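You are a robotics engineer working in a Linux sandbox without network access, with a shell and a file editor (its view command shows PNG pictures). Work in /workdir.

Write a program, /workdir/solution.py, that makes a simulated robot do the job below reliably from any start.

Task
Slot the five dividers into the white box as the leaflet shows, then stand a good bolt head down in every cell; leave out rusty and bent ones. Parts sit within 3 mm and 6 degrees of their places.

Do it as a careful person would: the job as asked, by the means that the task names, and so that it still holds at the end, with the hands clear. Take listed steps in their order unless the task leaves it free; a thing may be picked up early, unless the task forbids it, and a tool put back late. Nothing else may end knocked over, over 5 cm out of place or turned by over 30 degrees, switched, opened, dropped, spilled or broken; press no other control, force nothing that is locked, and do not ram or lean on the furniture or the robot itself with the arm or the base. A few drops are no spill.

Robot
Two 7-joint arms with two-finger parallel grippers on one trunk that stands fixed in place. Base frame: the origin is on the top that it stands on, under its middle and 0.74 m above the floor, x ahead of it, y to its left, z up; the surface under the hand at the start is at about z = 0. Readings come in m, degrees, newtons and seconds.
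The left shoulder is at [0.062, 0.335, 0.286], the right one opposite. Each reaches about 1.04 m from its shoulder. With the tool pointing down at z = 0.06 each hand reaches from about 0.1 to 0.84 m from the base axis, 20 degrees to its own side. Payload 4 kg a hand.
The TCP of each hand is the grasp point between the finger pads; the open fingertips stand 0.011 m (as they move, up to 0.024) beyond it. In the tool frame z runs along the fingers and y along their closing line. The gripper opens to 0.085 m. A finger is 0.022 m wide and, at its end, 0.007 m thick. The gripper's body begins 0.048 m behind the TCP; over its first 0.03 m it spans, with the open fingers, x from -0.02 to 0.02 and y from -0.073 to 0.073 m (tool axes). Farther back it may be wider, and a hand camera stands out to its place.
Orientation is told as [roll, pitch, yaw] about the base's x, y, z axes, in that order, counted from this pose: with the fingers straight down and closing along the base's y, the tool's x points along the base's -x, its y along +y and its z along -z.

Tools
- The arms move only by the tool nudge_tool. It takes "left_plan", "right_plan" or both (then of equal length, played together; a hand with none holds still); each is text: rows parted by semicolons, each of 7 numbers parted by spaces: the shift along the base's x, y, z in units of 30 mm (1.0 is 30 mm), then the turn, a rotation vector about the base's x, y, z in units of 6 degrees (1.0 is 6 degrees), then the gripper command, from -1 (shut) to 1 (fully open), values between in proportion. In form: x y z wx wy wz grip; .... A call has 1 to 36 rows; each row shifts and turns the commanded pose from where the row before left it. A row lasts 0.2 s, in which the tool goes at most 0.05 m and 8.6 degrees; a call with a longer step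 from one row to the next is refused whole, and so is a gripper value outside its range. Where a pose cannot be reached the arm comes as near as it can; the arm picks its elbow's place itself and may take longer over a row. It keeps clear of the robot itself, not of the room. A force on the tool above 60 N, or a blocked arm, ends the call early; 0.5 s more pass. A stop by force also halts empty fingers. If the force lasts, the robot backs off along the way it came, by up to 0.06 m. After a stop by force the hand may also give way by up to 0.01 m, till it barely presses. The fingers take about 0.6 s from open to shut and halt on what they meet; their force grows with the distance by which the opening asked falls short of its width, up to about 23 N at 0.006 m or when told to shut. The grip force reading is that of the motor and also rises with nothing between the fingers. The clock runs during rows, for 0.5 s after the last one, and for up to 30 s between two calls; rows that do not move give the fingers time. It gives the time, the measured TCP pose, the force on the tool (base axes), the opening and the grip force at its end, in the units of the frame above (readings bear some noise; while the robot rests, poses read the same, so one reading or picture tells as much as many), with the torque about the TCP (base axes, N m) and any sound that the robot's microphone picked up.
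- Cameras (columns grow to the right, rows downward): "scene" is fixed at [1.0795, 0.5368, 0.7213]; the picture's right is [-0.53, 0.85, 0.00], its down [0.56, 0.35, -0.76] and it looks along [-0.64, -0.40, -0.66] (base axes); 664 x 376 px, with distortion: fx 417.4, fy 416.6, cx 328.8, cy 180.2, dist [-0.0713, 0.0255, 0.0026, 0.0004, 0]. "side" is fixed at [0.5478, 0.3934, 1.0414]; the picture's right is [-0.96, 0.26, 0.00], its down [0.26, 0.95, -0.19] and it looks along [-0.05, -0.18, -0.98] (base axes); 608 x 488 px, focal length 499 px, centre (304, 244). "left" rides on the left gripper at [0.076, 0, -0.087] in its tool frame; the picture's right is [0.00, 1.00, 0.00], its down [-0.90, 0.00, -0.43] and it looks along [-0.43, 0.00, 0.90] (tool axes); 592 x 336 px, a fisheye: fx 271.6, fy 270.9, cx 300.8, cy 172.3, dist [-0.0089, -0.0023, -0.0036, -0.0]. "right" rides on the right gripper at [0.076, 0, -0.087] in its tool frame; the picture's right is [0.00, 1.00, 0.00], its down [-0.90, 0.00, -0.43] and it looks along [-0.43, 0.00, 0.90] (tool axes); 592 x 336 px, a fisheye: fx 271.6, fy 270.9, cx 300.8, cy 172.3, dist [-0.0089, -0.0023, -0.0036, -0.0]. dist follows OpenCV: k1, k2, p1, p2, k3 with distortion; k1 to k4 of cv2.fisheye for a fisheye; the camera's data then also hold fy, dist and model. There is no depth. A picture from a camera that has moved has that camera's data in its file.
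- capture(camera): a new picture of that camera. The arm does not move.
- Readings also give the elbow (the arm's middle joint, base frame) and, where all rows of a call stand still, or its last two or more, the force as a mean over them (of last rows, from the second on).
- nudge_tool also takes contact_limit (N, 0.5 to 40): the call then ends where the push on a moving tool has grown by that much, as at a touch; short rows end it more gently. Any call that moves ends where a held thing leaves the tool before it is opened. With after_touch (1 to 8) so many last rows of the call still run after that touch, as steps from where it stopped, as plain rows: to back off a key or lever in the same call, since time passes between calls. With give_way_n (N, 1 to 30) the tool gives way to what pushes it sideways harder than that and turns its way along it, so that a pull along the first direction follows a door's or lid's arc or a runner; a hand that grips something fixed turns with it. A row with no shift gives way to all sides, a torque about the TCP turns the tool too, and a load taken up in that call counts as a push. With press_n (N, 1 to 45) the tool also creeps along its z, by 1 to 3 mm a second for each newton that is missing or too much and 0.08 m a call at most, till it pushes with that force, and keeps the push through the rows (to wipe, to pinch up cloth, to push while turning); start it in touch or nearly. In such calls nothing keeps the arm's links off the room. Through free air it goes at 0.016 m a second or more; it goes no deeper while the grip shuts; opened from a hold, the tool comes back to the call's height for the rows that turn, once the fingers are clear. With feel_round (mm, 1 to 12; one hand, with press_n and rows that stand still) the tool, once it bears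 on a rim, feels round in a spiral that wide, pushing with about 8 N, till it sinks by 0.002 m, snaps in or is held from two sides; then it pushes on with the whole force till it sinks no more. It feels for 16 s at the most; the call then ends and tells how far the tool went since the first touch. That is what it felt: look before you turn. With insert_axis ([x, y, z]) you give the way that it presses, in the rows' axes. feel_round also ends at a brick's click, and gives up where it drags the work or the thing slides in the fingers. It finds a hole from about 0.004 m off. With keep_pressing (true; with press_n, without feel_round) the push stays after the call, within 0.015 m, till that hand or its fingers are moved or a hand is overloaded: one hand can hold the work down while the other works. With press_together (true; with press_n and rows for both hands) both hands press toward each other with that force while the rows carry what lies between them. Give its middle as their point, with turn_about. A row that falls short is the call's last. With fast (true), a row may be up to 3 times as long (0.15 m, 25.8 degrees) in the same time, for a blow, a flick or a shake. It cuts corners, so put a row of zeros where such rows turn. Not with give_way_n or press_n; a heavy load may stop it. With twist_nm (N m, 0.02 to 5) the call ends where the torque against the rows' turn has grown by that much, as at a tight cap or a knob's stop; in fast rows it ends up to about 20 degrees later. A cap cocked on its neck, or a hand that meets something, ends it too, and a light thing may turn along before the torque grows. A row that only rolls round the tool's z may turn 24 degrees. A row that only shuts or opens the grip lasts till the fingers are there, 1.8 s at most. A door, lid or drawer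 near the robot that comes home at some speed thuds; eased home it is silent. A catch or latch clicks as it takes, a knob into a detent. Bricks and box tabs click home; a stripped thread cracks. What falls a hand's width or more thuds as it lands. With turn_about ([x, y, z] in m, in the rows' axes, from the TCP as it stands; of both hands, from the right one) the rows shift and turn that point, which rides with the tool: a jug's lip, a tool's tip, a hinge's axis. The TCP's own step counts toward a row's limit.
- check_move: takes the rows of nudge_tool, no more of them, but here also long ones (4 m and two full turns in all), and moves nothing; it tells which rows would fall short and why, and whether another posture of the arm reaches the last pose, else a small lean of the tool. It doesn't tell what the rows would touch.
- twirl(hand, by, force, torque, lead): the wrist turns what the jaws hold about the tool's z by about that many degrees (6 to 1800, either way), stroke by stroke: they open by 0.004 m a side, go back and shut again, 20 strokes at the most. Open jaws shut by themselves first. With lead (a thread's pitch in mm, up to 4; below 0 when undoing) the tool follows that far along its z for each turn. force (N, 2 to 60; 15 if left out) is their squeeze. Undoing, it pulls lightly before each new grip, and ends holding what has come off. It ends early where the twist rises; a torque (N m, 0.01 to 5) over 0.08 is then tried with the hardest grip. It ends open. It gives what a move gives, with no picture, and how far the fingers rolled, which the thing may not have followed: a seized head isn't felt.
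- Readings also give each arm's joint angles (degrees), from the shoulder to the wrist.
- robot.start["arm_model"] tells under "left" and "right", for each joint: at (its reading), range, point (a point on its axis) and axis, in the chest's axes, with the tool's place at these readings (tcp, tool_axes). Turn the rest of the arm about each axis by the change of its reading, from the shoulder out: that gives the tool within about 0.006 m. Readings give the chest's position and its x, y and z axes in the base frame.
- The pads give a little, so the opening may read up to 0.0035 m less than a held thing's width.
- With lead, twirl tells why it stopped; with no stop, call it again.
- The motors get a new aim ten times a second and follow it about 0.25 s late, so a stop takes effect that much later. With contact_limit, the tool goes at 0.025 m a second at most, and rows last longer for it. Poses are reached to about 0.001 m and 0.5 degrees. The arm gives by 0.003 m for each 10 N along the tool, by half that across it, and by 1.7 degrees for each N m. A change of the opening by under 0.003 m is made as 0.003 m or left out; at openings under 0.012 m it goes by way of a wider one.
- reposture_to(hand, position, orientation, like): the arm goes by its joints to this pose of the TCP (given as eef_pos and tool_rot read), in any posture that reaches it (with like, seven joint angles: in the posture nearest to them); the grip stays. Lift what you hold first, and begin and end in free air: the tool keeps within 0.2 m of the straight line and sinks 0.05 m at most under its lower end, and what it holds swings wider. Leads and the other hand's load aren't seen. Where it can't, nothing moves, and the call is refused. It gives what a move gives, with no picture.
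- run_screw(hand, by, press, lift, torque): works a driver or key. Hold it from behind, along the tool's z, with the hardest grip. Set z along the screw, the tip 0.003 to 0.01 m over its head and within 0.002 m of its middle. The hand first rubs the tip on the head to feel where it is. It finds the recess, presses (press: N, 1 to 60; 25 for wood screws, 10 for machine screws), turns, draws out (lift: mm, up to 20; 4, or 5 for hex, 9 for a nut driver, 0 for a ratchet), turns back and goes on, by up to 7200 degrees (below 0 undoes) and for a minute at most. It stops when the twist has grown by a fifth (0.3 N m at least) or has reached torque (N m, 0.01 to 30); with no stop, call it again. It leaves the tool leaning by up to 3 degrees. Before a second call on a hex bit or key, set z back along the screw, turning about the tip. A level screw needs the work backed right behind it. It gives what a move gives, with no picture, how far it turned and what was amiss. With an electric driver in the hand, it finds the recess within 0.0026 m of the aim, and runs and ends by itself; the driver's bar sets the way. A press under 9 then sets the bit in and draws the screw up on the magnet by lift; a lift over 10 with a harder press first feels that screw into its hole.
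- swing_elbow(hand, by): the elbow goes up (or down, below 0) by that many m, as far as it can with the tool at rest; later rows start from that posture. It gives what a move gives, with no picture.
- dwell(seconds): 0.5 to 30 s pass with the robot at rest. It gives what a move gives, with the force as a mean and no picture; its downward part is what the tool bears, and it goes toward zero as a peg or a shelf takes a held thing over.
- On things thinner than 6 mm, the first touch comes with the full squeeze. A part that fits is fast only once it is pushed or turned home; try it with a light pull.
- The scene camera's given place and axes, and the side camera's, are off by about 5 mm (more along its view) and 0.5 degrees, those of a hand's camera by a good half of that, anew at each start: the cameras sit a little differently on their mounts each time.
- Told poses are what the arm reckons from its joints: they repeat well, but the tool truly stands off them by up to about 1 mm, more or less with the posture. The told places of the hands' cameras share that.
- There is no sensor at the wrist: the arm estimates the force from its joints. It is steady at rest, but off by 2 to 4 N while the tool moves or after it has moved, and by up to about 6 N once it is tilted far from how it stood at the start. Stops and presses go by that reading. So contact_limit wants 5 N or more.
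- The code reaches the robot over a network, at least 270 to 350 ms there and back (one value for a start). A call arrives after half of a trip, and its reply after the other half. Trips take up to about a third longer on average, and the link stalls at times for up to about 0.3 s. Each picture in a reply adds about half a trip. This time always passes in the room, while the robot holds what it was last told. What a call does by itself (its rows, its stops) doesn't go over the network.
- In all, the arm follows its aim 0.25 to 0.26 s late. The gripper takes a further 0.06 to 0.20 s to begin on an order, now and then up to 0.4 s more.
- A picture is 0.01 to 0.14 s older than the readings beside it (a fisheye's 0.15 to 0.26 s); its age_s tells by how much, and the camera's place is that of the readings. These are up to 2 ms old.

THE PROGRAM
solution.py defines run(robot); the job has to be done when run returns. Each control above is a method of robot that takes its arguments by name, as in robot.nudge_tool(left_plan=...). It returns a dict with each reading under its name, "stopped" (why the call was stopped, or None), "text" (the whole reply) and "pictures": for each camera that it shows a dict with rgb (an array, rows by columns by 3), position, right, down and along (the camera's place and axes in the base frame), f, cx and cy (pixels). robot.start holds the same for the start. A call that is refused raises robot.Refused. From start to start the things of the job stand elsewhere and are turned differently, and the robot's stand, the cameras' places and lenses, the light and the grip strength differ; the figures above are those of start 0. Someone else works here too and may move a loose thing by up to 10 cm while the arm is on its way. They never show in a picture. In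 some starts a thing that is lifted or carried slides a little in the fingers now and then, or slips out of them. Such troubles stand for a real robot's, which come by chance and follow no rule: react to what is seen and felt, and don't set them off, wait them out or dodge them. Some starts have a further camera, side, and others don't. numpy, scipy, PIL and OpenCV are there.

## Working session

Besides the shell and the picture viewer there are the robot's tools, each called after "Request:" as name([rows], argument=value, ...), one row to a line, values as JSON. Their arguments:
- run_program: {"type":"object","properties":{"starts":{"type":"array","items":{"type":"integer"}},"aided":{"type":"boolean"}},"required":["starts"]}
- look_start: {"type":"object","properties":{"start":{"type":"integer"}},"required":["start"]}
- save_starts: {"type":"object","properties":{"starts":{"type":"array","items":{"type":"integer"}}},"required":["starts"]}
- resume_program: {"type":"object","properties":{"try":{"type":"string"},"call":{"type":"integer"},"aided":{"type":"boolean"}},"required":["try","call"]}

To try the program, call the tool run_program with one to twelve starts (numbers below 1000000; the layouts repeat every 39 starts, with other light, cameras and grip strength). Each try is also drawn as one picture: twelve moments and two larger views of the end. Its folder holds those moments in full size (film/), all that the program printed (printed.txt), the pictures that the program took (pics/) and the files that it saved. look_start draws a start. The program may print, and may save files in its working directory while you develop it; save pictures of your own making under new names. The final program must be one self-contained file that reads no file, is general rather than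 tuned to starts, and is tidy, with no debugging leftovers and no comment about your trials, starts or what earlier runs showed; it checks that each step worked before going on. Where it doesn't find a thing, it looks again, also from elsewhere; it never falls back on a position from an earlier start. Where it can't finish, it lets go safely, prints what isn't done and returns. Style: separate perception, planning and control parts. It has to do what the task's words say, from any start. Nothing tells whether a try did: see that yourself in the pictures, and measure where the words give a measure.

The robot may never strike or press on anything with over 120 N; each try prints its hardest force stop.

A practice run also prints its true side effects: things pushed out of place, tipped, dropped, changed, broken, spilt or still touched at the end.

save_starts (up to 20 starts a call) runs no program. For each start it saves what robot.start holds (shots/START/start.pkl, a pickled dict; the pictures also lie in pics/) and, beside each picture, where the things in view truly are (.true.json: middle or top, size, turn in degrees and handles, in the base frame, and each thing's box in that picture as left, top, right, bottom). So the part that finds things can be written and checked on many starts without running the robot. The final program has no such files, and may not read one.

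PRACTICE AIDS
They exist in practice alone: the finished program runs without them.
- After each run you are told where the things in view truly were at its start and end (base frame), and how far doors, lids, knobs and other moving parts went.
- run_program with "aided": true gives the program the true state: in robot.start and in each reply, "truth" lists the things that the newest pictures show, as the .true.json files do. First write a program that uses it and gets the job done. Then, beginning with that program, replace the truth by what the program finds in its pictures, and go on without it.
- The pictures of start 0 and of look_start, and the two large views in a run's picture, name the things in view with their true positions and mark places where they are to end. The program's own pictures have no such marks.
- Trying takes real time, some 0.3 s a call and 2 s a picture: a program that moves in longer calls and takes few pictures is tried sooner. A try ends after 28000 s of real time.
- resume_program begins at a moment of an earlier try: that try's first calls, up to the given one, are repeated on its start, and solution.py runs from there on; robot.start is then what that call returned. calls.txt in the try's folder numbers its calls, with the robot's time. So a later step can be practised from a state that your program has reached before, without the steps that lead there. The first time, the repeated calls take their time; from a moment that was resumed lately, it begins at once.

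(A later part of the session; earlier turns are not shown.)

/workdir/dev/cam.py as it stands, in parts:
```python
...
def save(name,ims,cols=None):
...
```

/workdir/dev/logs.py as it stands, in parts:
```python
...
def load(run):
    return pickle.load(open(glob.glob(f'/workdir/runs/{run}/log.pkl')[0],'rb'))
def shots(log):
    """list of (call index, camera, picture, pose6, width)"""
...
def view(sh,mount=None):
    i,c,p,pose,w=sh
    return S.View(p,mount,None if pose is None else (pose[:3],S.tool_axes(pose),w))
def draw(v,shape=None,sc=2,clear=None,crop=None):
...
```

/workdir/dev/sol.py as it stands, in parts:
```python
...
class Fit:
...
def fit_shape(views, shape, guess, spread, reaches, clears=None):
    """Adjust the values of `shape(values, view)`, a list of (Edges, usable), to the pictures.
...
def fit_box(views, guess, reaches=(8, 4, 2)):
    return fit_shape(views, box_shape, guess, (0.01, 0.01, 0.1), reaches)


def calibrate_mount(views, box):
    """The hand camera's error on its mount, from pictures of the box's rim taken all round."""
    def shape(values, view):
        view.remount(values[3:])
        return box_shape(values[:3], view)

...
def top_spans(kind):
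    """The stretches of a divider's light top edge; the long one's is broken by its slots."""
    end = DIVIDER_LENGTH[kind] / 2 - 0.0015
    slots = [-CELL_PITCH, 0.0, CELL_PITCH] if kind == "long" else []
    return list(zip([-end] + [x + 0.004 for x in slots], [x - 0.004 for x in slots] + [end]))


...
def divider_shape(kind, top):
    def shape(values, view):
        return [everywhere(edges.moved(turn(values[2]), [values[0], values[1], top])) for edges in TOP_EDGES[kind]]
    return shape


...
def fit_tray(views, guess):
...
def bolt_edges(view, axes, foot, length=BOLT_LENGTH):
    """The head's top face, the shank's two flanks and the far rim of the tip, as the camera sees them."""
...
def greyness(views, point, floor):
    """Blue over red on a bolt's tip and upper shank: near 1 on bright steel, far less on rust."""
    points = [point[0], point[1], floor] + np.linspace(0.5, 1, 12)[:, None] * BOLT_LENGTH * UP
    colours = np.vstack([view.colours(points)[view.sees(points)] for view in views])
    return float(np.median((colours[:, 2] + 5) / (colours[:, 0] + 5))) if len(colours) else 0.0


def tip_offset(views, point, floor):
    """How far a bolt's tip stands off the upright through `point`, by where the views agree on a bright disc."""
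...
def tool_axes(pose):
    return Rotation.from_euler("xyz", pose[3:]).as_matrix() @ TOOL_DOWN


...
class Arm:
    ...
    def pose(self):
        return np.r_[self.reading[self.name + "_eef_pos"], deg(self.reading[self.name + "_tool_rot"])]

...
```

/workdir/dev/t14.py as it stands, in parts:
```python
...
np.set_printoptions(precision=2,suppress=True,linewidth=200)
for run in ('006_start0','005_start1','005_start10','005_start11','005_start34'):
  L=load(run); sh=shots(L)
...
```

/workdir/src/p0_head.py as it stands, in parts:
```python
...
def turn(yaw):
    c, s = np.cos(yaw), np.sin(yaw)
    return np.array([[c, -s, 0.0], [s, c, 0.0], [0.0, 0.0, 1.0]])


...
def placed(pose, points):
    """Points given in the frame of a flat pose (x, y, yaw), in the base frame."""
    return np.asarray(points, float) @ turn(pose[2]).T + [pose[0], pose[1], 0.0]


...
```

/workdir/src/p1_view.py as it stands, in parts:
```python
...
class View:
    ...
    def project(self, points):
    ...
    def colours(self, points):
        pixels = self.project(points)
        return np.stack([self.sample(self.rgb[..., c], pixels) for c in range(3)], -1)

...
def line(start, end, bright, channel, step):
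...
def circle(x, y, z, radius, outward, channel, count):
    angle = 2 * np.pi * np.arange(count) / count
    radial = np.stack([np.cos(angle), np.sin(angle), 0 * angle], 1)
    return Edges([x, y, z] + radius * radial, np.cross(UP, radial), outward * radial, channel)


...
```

```bash
cd /workdir/dev; cat >> logs.py <<'E'

def calls(run,tag):
    import re
    return [int(re.search(r'call (\d+)',l).group(1)) for l in open(f'/workdir/runs/{run}/log.txt') if l.startswith(tag)]
def mounts(run,L=None):
    """calibrated mounts per arm from the first four pictures of each"""
    sh=shots(L or load(run)); out={}
    for l in open(f'/workdir/runs/{run}/log.txt'):
        if ' cal [' in l:
            c=l.split()[0]; x=np.array(l.split('[')[1].split(']')[0].split(),float)
            out[c]=S.calibrate_mount([view(s) for s in sh if s[1]==c][:4],x[:3]).values
    return out
def dots(im,v,pts,sc,col=(0,255,0)):
    for q in v.project(pts): cv2.circle(im,tuple(np.round(((q+.5)*sc-.5)*4).astype(int)),4,col,-1,shift=2)
def big(v,sc): return cv2.resize(v.rgb.clip(0,255).astype(np.uint8),None,fx=sc,fy=sc,interpolation=cv2.INTER_CUBIC)
E
cat > t15.py <<'E'
from logs import *
import sys
run=sys.argv[1]
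L=load(run); sh={s[0]:s for s in shots(L)}; M=mounts(run,L)
ims=[];ims2=[]
for n,i in enumerate(calls(run,' box')):
    v=view(sh[i],M[sh[i][1]][3:]); im=big(v,3); pose=sh[i][3]; ax=S.tool_axes(pose)
    if n>=5:
        foot=pose[:3]+(S.FINGER_REACH-0.015+0.068)*ax[:,2]
        for e,u in S.bolt_edges(v,S.turn(pose[5]+np.pi/2),foot): dots(im,v,e.points[u],3)
        ims.append(im[135*3:260*3,260*3:345*3])
    else:
        T=pose[:3]+(S.FINGER_REACH-0.007)*ax[:,2]+0.007*S.UP
        for e,u in S.divider_shape('long' if n<2 else 'short',T[2])([T[0],T[1],pose[5]],v): dots(im,v,e.points[u],3)
        ims2.append(im[40*3:336*3,250*3:355*3])
save('a.png',ims,6); save('b.png',ims2,5)
E
python3 t15.py 007_start2
```

```text
(no output)
```

View /workdir/view/a.png

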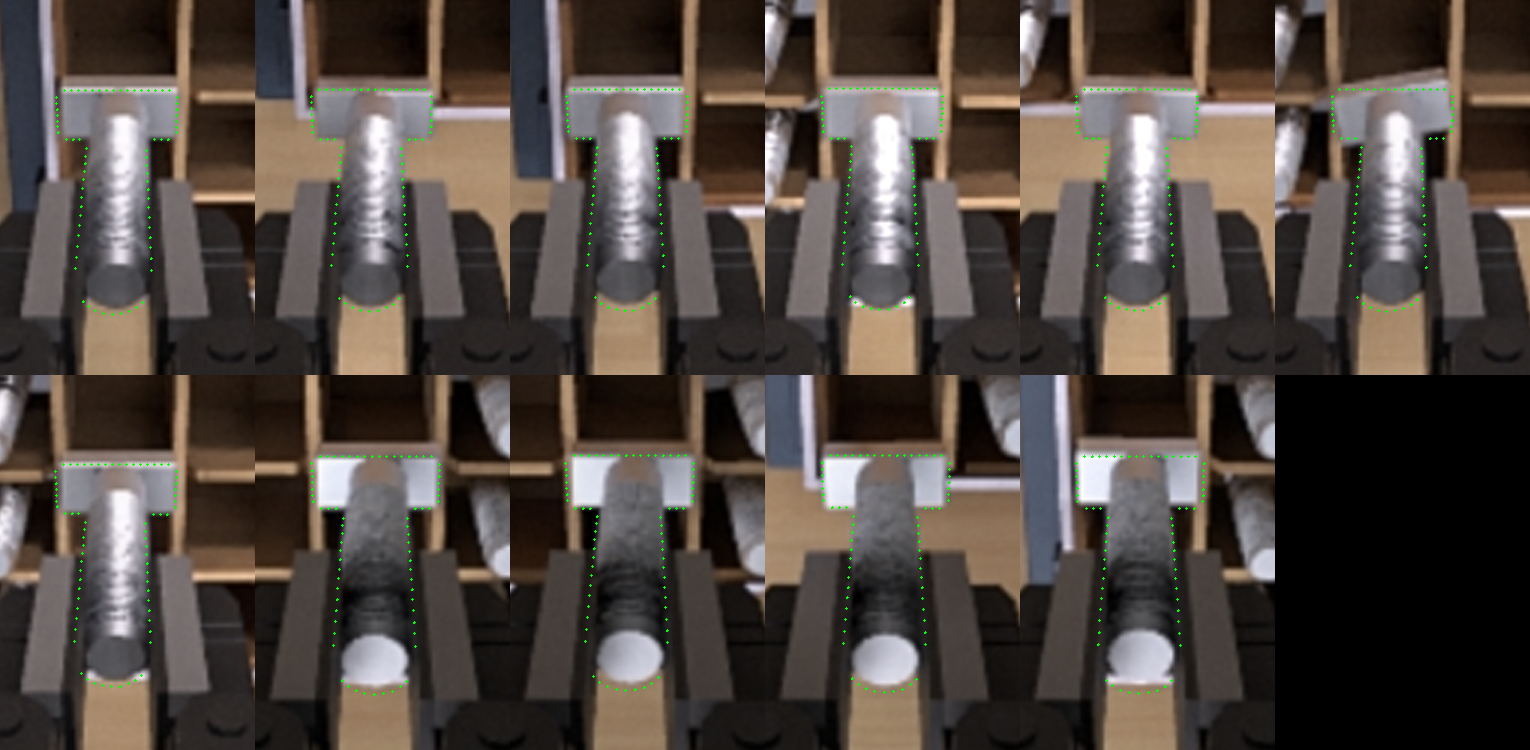

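View /workdir/view/b.png

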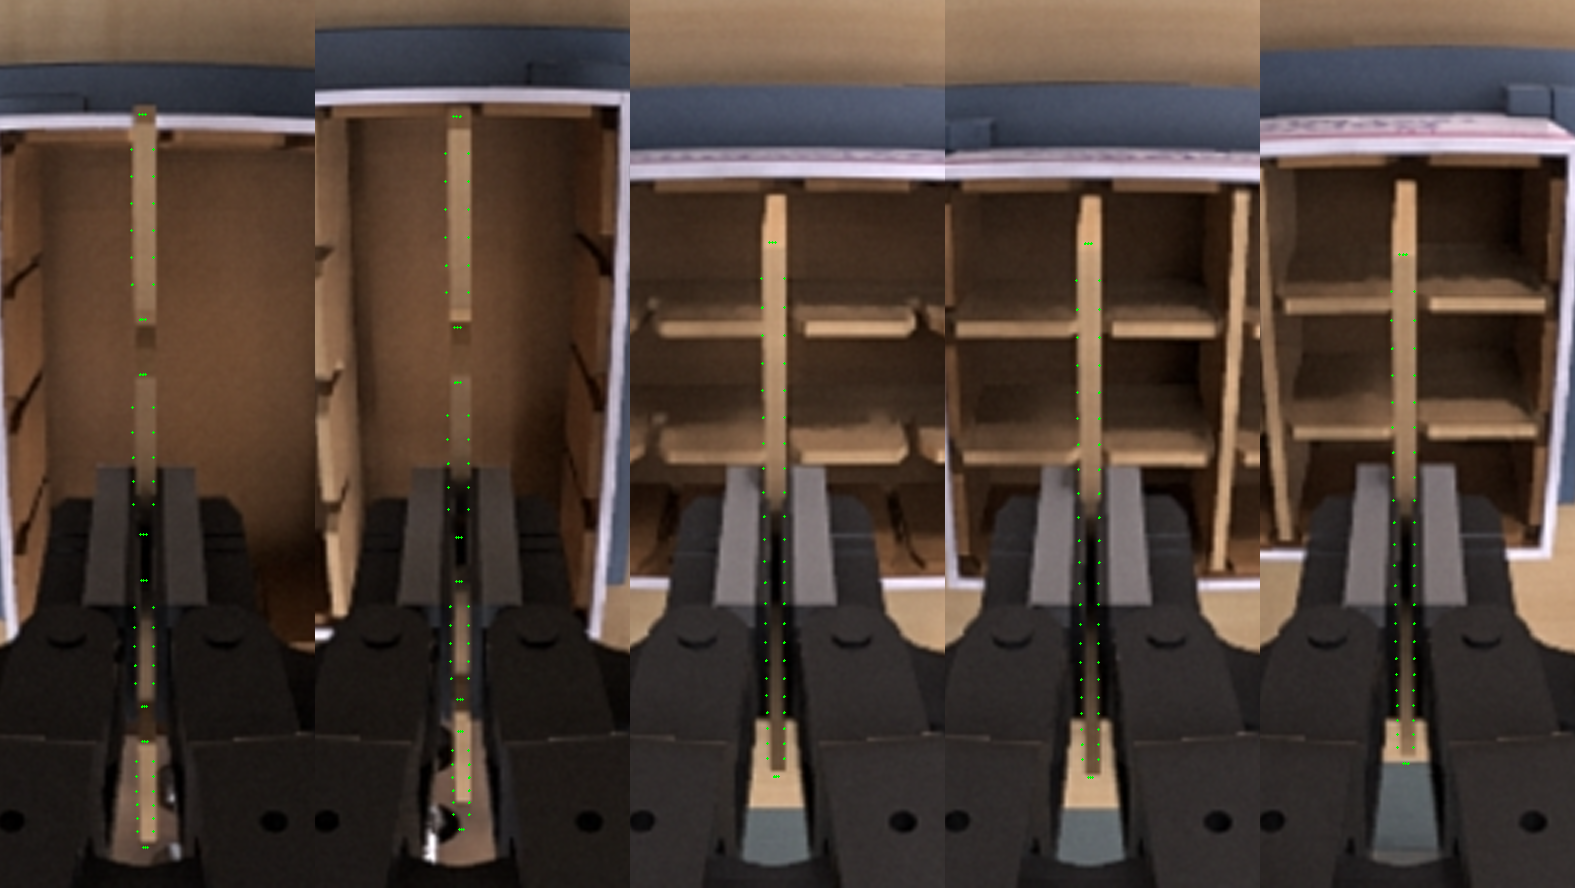

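```bash
cd /workdir/dev; cat > mk7.py <<'E'
from logs import *
import re
D={}
for run in ['006_start0']+[f'007_start{s}' for s in (1,2,3,4,10,11)]:
    L=load(run); sh=shots(L); M=mounts(run,L); V={s[0]:view(s,M[s[1]][3:]) for s in sh if s[1] in M}
    seen=calls(run,' seen'); idx=sorted(V); k=idx.index(seen[5])
    # the tray pair: the two pictures of one arm with camera height near 0.29
    pair=[i for i in idx if abs(V[i].position[2]-0.29)<0.008 and i<seen[5]][-2:]
    tr=np.array(re.search(r'^tray \[(.*?)\]',open(f'/workdir/runs/{run}/log.txt').read(),re.M).group(1).split(),float)
    D[run]=([V[i] for i in pair],tr)
pickle.dump(D,open('T.pkl','wb'))
E
python3 mk7.py; cat > t16.py <<'E'
from logs import *
np.set_printoptions(precision=2,suppress=True,linewidth=200)
D=pickle.load(open('T.pkl','rb')); ims=[]
for run,(vs,tr) in D.items():
    tr=S.fit_tray(vs,tr).values
    P=[S.placed(tr,(*p,0)) for p in S.POCKETS]
    print(run,'grey',np.array([S.greyness(vs,p,0.012) for p in P]))
    print('  tip',np.array([np.linalg.norm(S.tip_offset(vs,p,0.012))*1e3 for p in P]).round(0))
    if run in('007_start3','007_start10','007_start4'):
        for v in vs: ims.append(draw(v,None,3,crop=([*tr[:2],0.05],140))[60:-60])
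save('a.png',ims,2)
E
python3 t16.py
```

```text
006_start0 grey [0.89 0.9  0.91 0.91 0.91 0.93 0.56 0.94 0.94 0.94 0.96 0.57 0.94 0.95 0.94]
  tip [ 0.  0.  0.  0. 10.  0. 19.  0.  1.  0.  0. 26.  1.  1.  1.]
007_start1 grey [0.97 0.99 0.97 0.59 0.99 0.96 1.   0.97 0.56 0.96 0.98 0.95 0.96 0.96 0.95]
  tip [ 1.  1.  1. 26.  0.  0.  1.  0. 27.  1. 10.  0.  1.  1.  1.]
007_start2 grey [0.99 1.   1.03 1.   1.06 1.02 0.64 1.   1.01 1.01 1.   0.66 1.01 1.01 1.01]
  tip [ 6.  0.  1.  0. 10.  0. 23.  1.  1.  0.  1. 14.  1.  1.  1.]
007_start3 grey [1.04 1.04 1.07 1.04 1.11 1.06 0.66 1.04 1.05 1.04 1.02 0.67 1.06 1.04 1.05]
  tip [ 6.  0.  1.  0. 10.  0. 22.  1.  1.  0.  1. 28.  1.  1.  7.]
007_start4 grey [1.06 1.06 1.1  1.02 1.09 1.08 0.67 1.06 1.06 1.03 1.06 0.68 1.06 1.04 1.05]
  tip [ 1.  0.  6.  0. 10.  0. 20.  1.  1.  0.  0. 26.  1.  1.  1.]
007_start10 grey [1.03 1.07 1.06 0.68 1.03 1.06 1.03 1.01 0.69 1.05 1.09 1.07 1.07 1.08 1.08]
  tip [ 1.  1.  1. 19.  0.  1.  1.  0. 28. 20. 20. 20. 28. 28. 28.]
007_start11 grey [1.07 1.07 1.06 0.65 1.06 1.04 1.   1.03 0.63 1.   1.05 1.03 1.01 1.   1.03]
  tip [ 1.  1.  4. 20.  0.  1.  0.  0. 26.  0. 11.  0.  0.  0.  0.]
```

View /workdir/view/a.png

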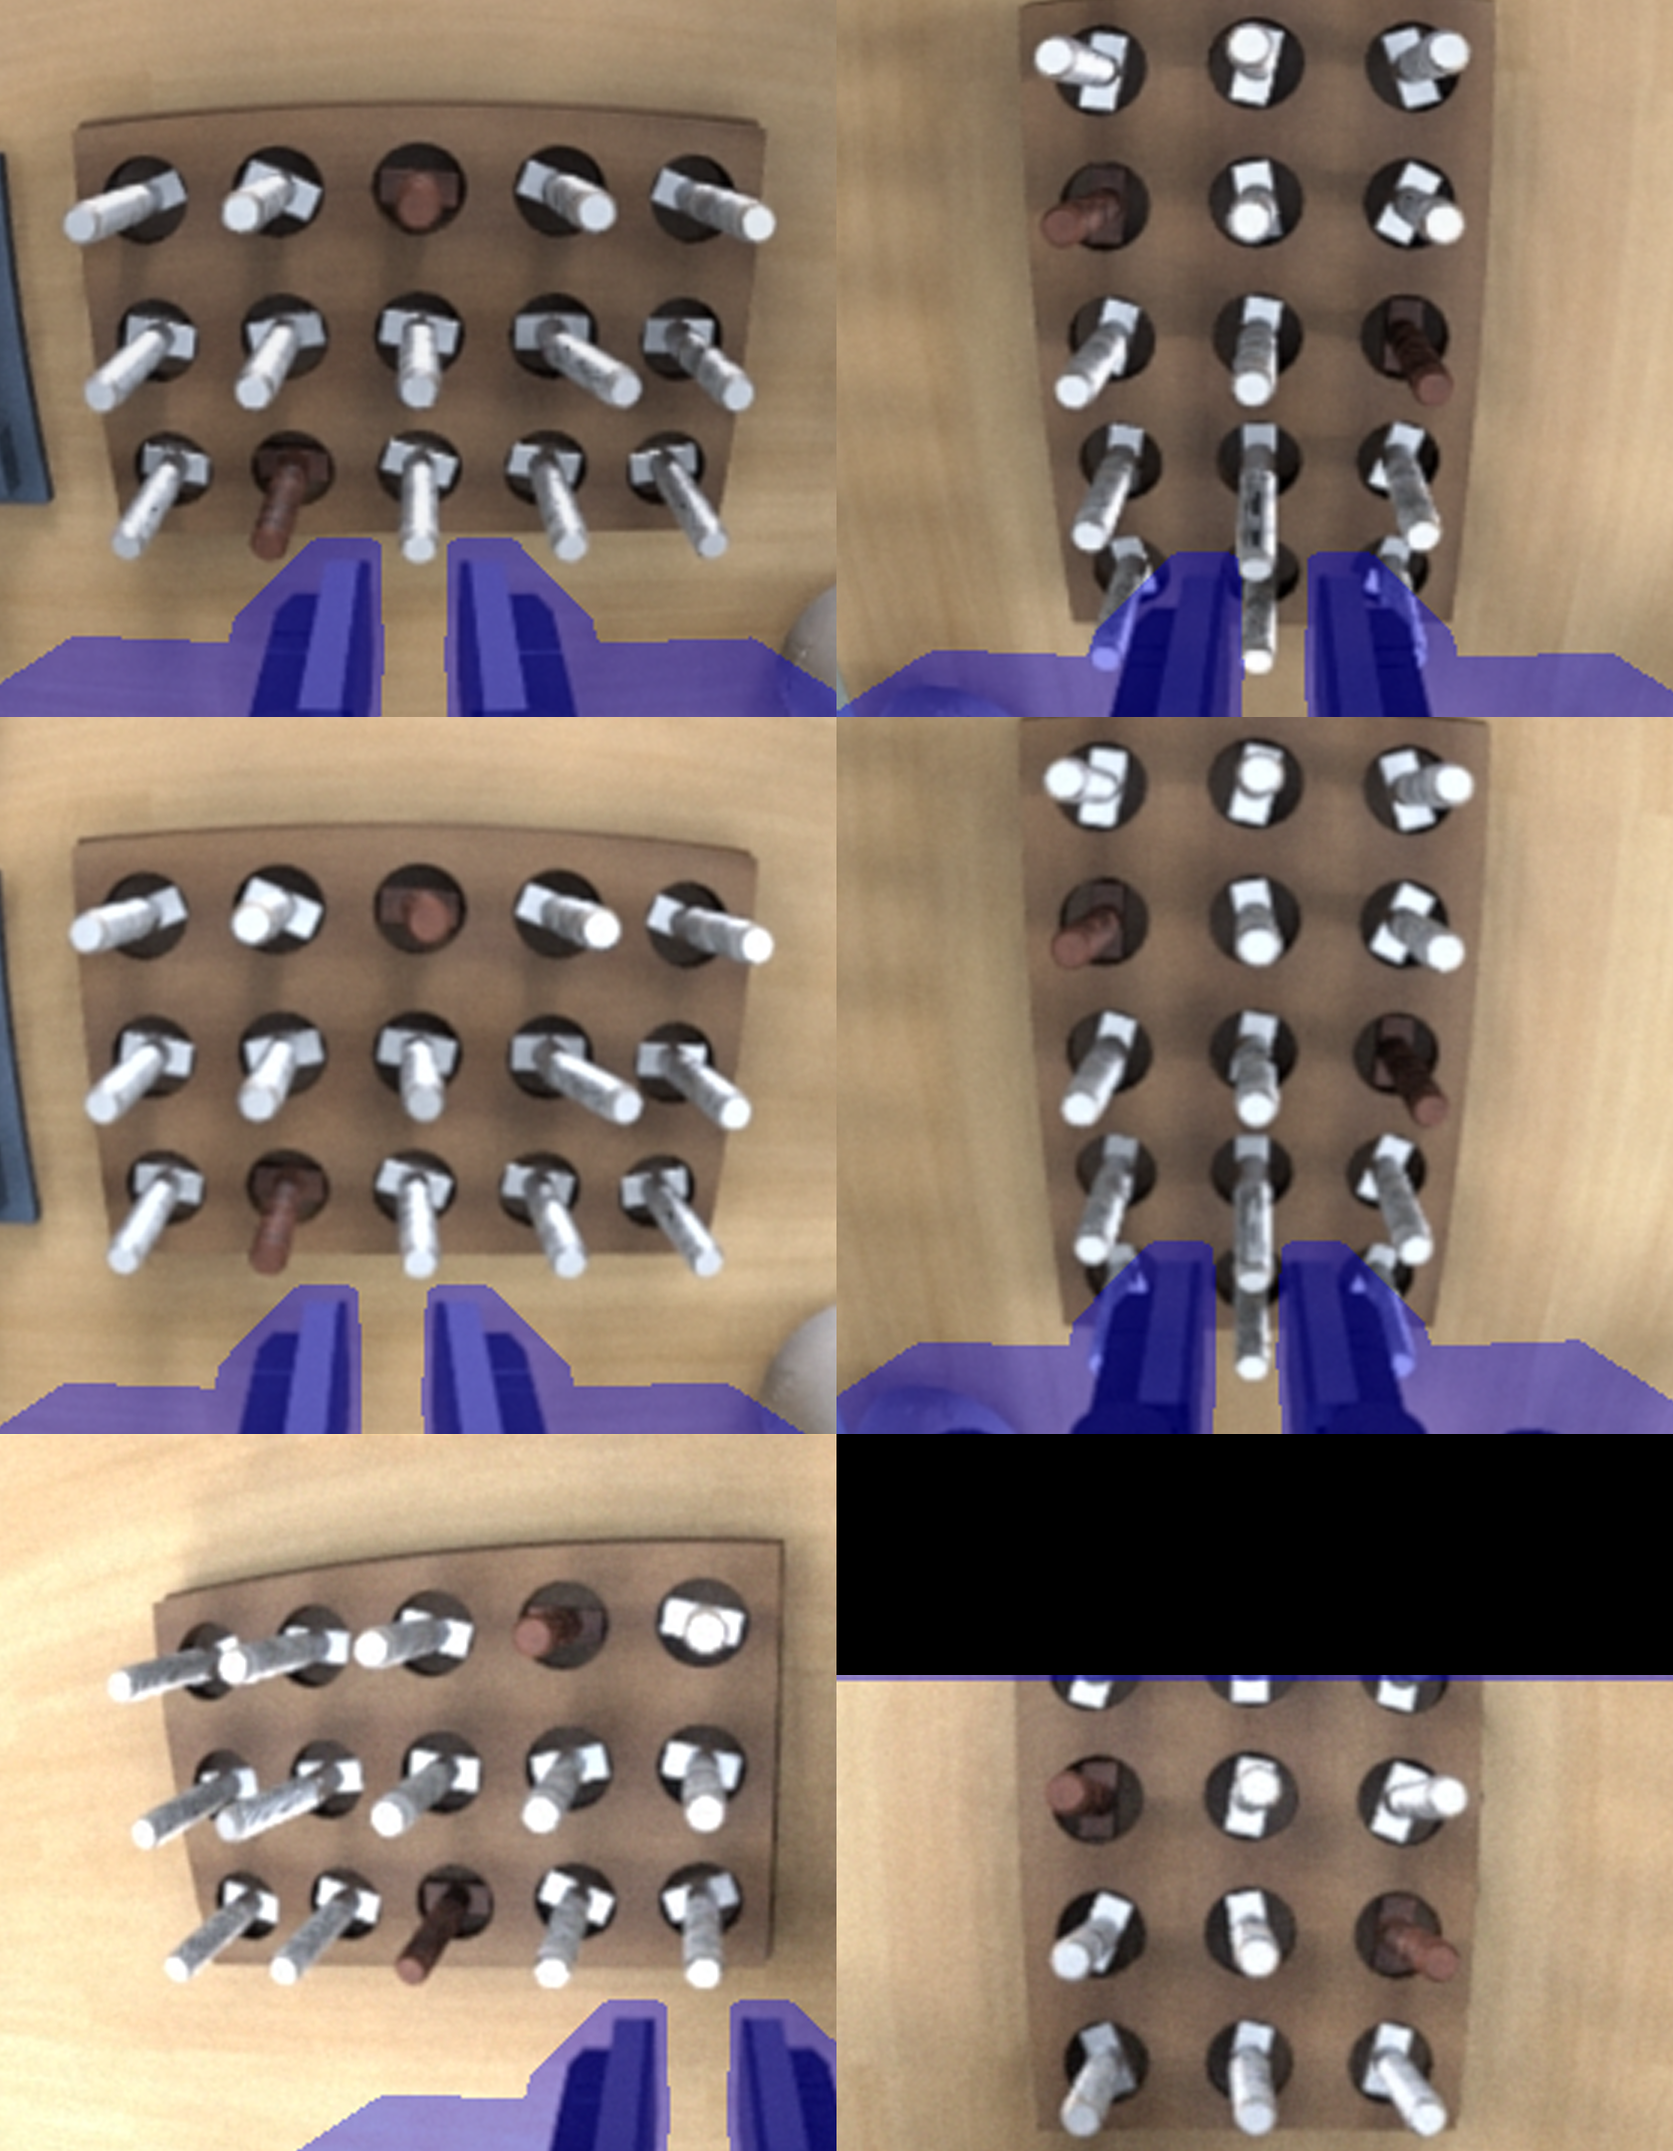

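```bash
cd /workdir/dev; cat > mk8.py <<'E'
from logs import *
import re
H=[]
for run in ['006_start0']+[f'007_start{s}' for s in (1,2,3,4,10,11)]:
    L=load(run); sh={s[0]:s for s in shots(L)}; M=mounts(run,L)
    kind=None
    for l in open(f'/workdir/runs/{run}/log.txt'):
        if l.startswith("('"): kind=l.split("'")[1]
        if l.startswith(' box'):
            i=int(re.search(r'call (\d+)',l).group(1)); H.append((run,i,kind,sh[i],M[sh[i][1]][3:]))
pickle.dump(H,open('H.pkl','wb'))
E
python3 mk8.py; cat > t17.py <<'E'
from logs import *
H=pickle.load(open('H.pkl','rb'))
# strips along the divider's plane: picture resampled as (angle, lateral)
ims=[]
for run,i,kind,s,m in H:
    if kind=='bolt': continue
    v=view(s,m); pose=s[3]; ax=S.tool_axes(pose)
    T=pose[:3]+(S.FINGER_REACH-0.007)*ax[:,2]+0.007*S.UP
    xs=np.arange(0.085,-0.095,-0.0002); ys=np.arange(-0.007,0.007,0.0002)
    g=np.dstack(np.meshgrid(ys,xs))[...,::-1]
    P=S.placed([T[0],T[1],pose[5]+np.pi],np.dstack([g,np.full(g.shape[:2],T[2])]))
    im=v.colours(P).clip(0,255).astype(np.uint8).copy()
    for a,b in S.top_spans(kind):
        for x in(a,b): cv2.line(im,(0,int((0.085-x)/0.0002)),(12,int((0.085-x)/0.0002)),(0,255,0))
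    cv2.putText(im,run[9:]+':'+str(i),(2,12),0,0.4,(0,255,0)); ims.append((kind,im))
save('a.png',[i for k,i in ims if k=='long'],14); save('b.png',[i for k,i in ims if k=='short'],21)
E
python3 t17.py
```

```text
(no output)
```

View /workdir/view/a.png

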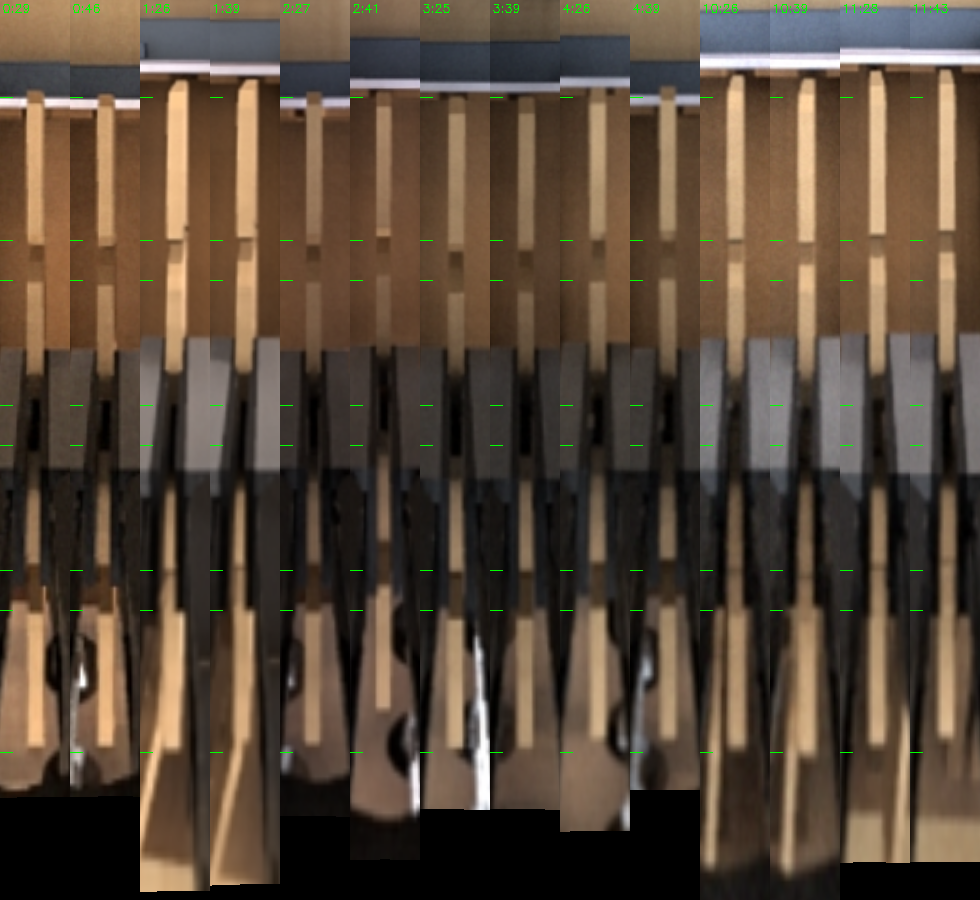

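View /workdir/view/b.png

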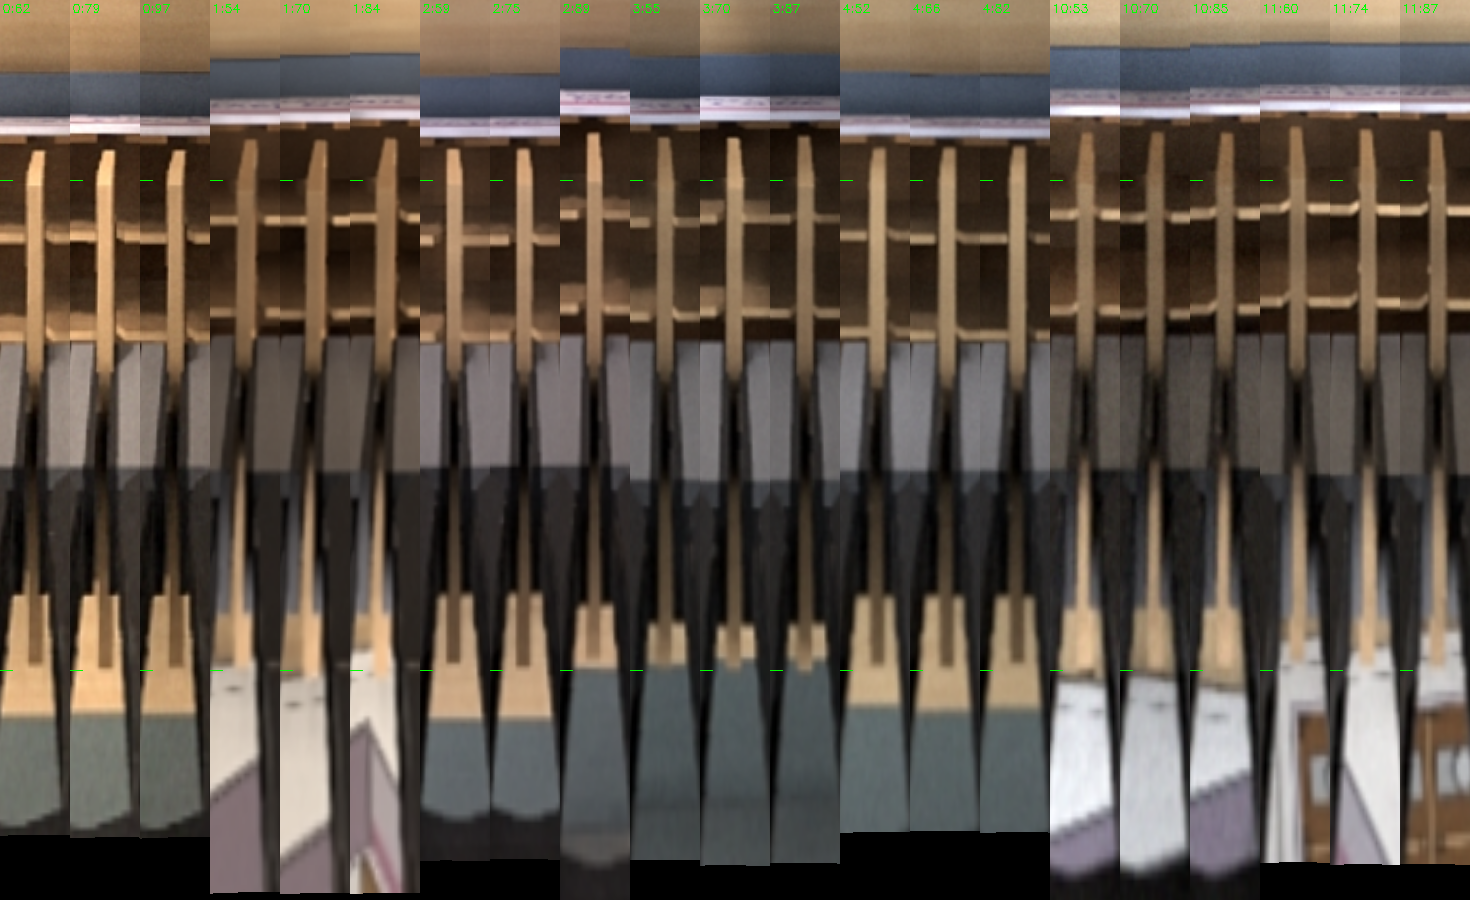

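```bash
cd /workdir/dev; cat > t18.py <<'E'
from logs import *
np.set_printoptions(precision=2,suppress=True,linewidth=200)
F={}
for run in ['006_start0']+[f'007_start{s}' for s in (1,2,3,4,10,11)]:
    L=load(run); sh=shots(L); M=mounts(run,L); V={s[0]:view(s,M[s[1]][3:]) for s in sh if s[1] in M}
    idx=sorted(V); b=calls(run,' box'); 
    a=sh[[s[0] for s in sh].index(b[5])][1]
    box=M[a][:3]
    vs=[V[i] for i in b[5:9] if V[i].hand is not None]
    out=[]
    for v in vs:
        bx=S.fit_box([v],box).values
        def shape(val,view):
            return [S.divider_shape('long',val[0])([*S.placed(bx,(0,y,0))[:2],bx[2]],view)[0] for y in(-0.0165,0.0165)]
        f=S.fit_shape([v],shape,[0.062],[0.003],(3,2,2)); out.append(f.values[0]*1e3)
    print(run,np.array(out),{c:M[c][3:6]*1e3 for c in M})
    F[run]=([V[i] for i in idx[-2:]],M[sh[-1][1]][:3],[V[i] for i in idx if i>b[0]][:40])
pickle.dump({k:v[:2] for k,v in F.items()},open('F.pkl','wb'))
save('a.png',[draw(v,None,4,crop=([*F[r][1][:2],0.05],90)) for r in('007_start2','007_start1') for v in F[r][0]],2)
E
python3 t18.py
```

```text
006_start0 [64.94 62.84 63.6  63.9 ] {'left': array([-3.08,  0.99, -2.49]), 'right': array([ 0.62, -0.45, -0.61])}
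007_start1 [63.06 58.57 64.8  62.98] {'right': array([-3.45,  1.14,  0.95]), 'left': array([-1.37,  2.07, -3.21])}
007_start2 [61.75 63.23 62.1  61.7 ] {'left': array([ 1.38,  1.52, -4.22]), 'right': array([0.69, 2.92, 5.55])}
007_start3 [62.03 63.89 62.87 62.65] {'left': array([0.98, 0.36, 0.94]), 'right': array([-1.66, -3.75, -5.24])}
007_start4 [63.57 60.39 61.1  60.64] {'left': array([-2.01, -0.47, -1.93]), 'right': array([ 0.71, -2.27, -2.77])}
007_start10 [64.04 62.13 59.56 62.79] {'right': array([-1.58,  0.31, -5.47]), 'left': array([ 0.81,  1.81, -1.38])}
007_start11 [62.   62.86 59.95 61.15] {'right': array([ 1.  , -2.25, -0.97])}
```

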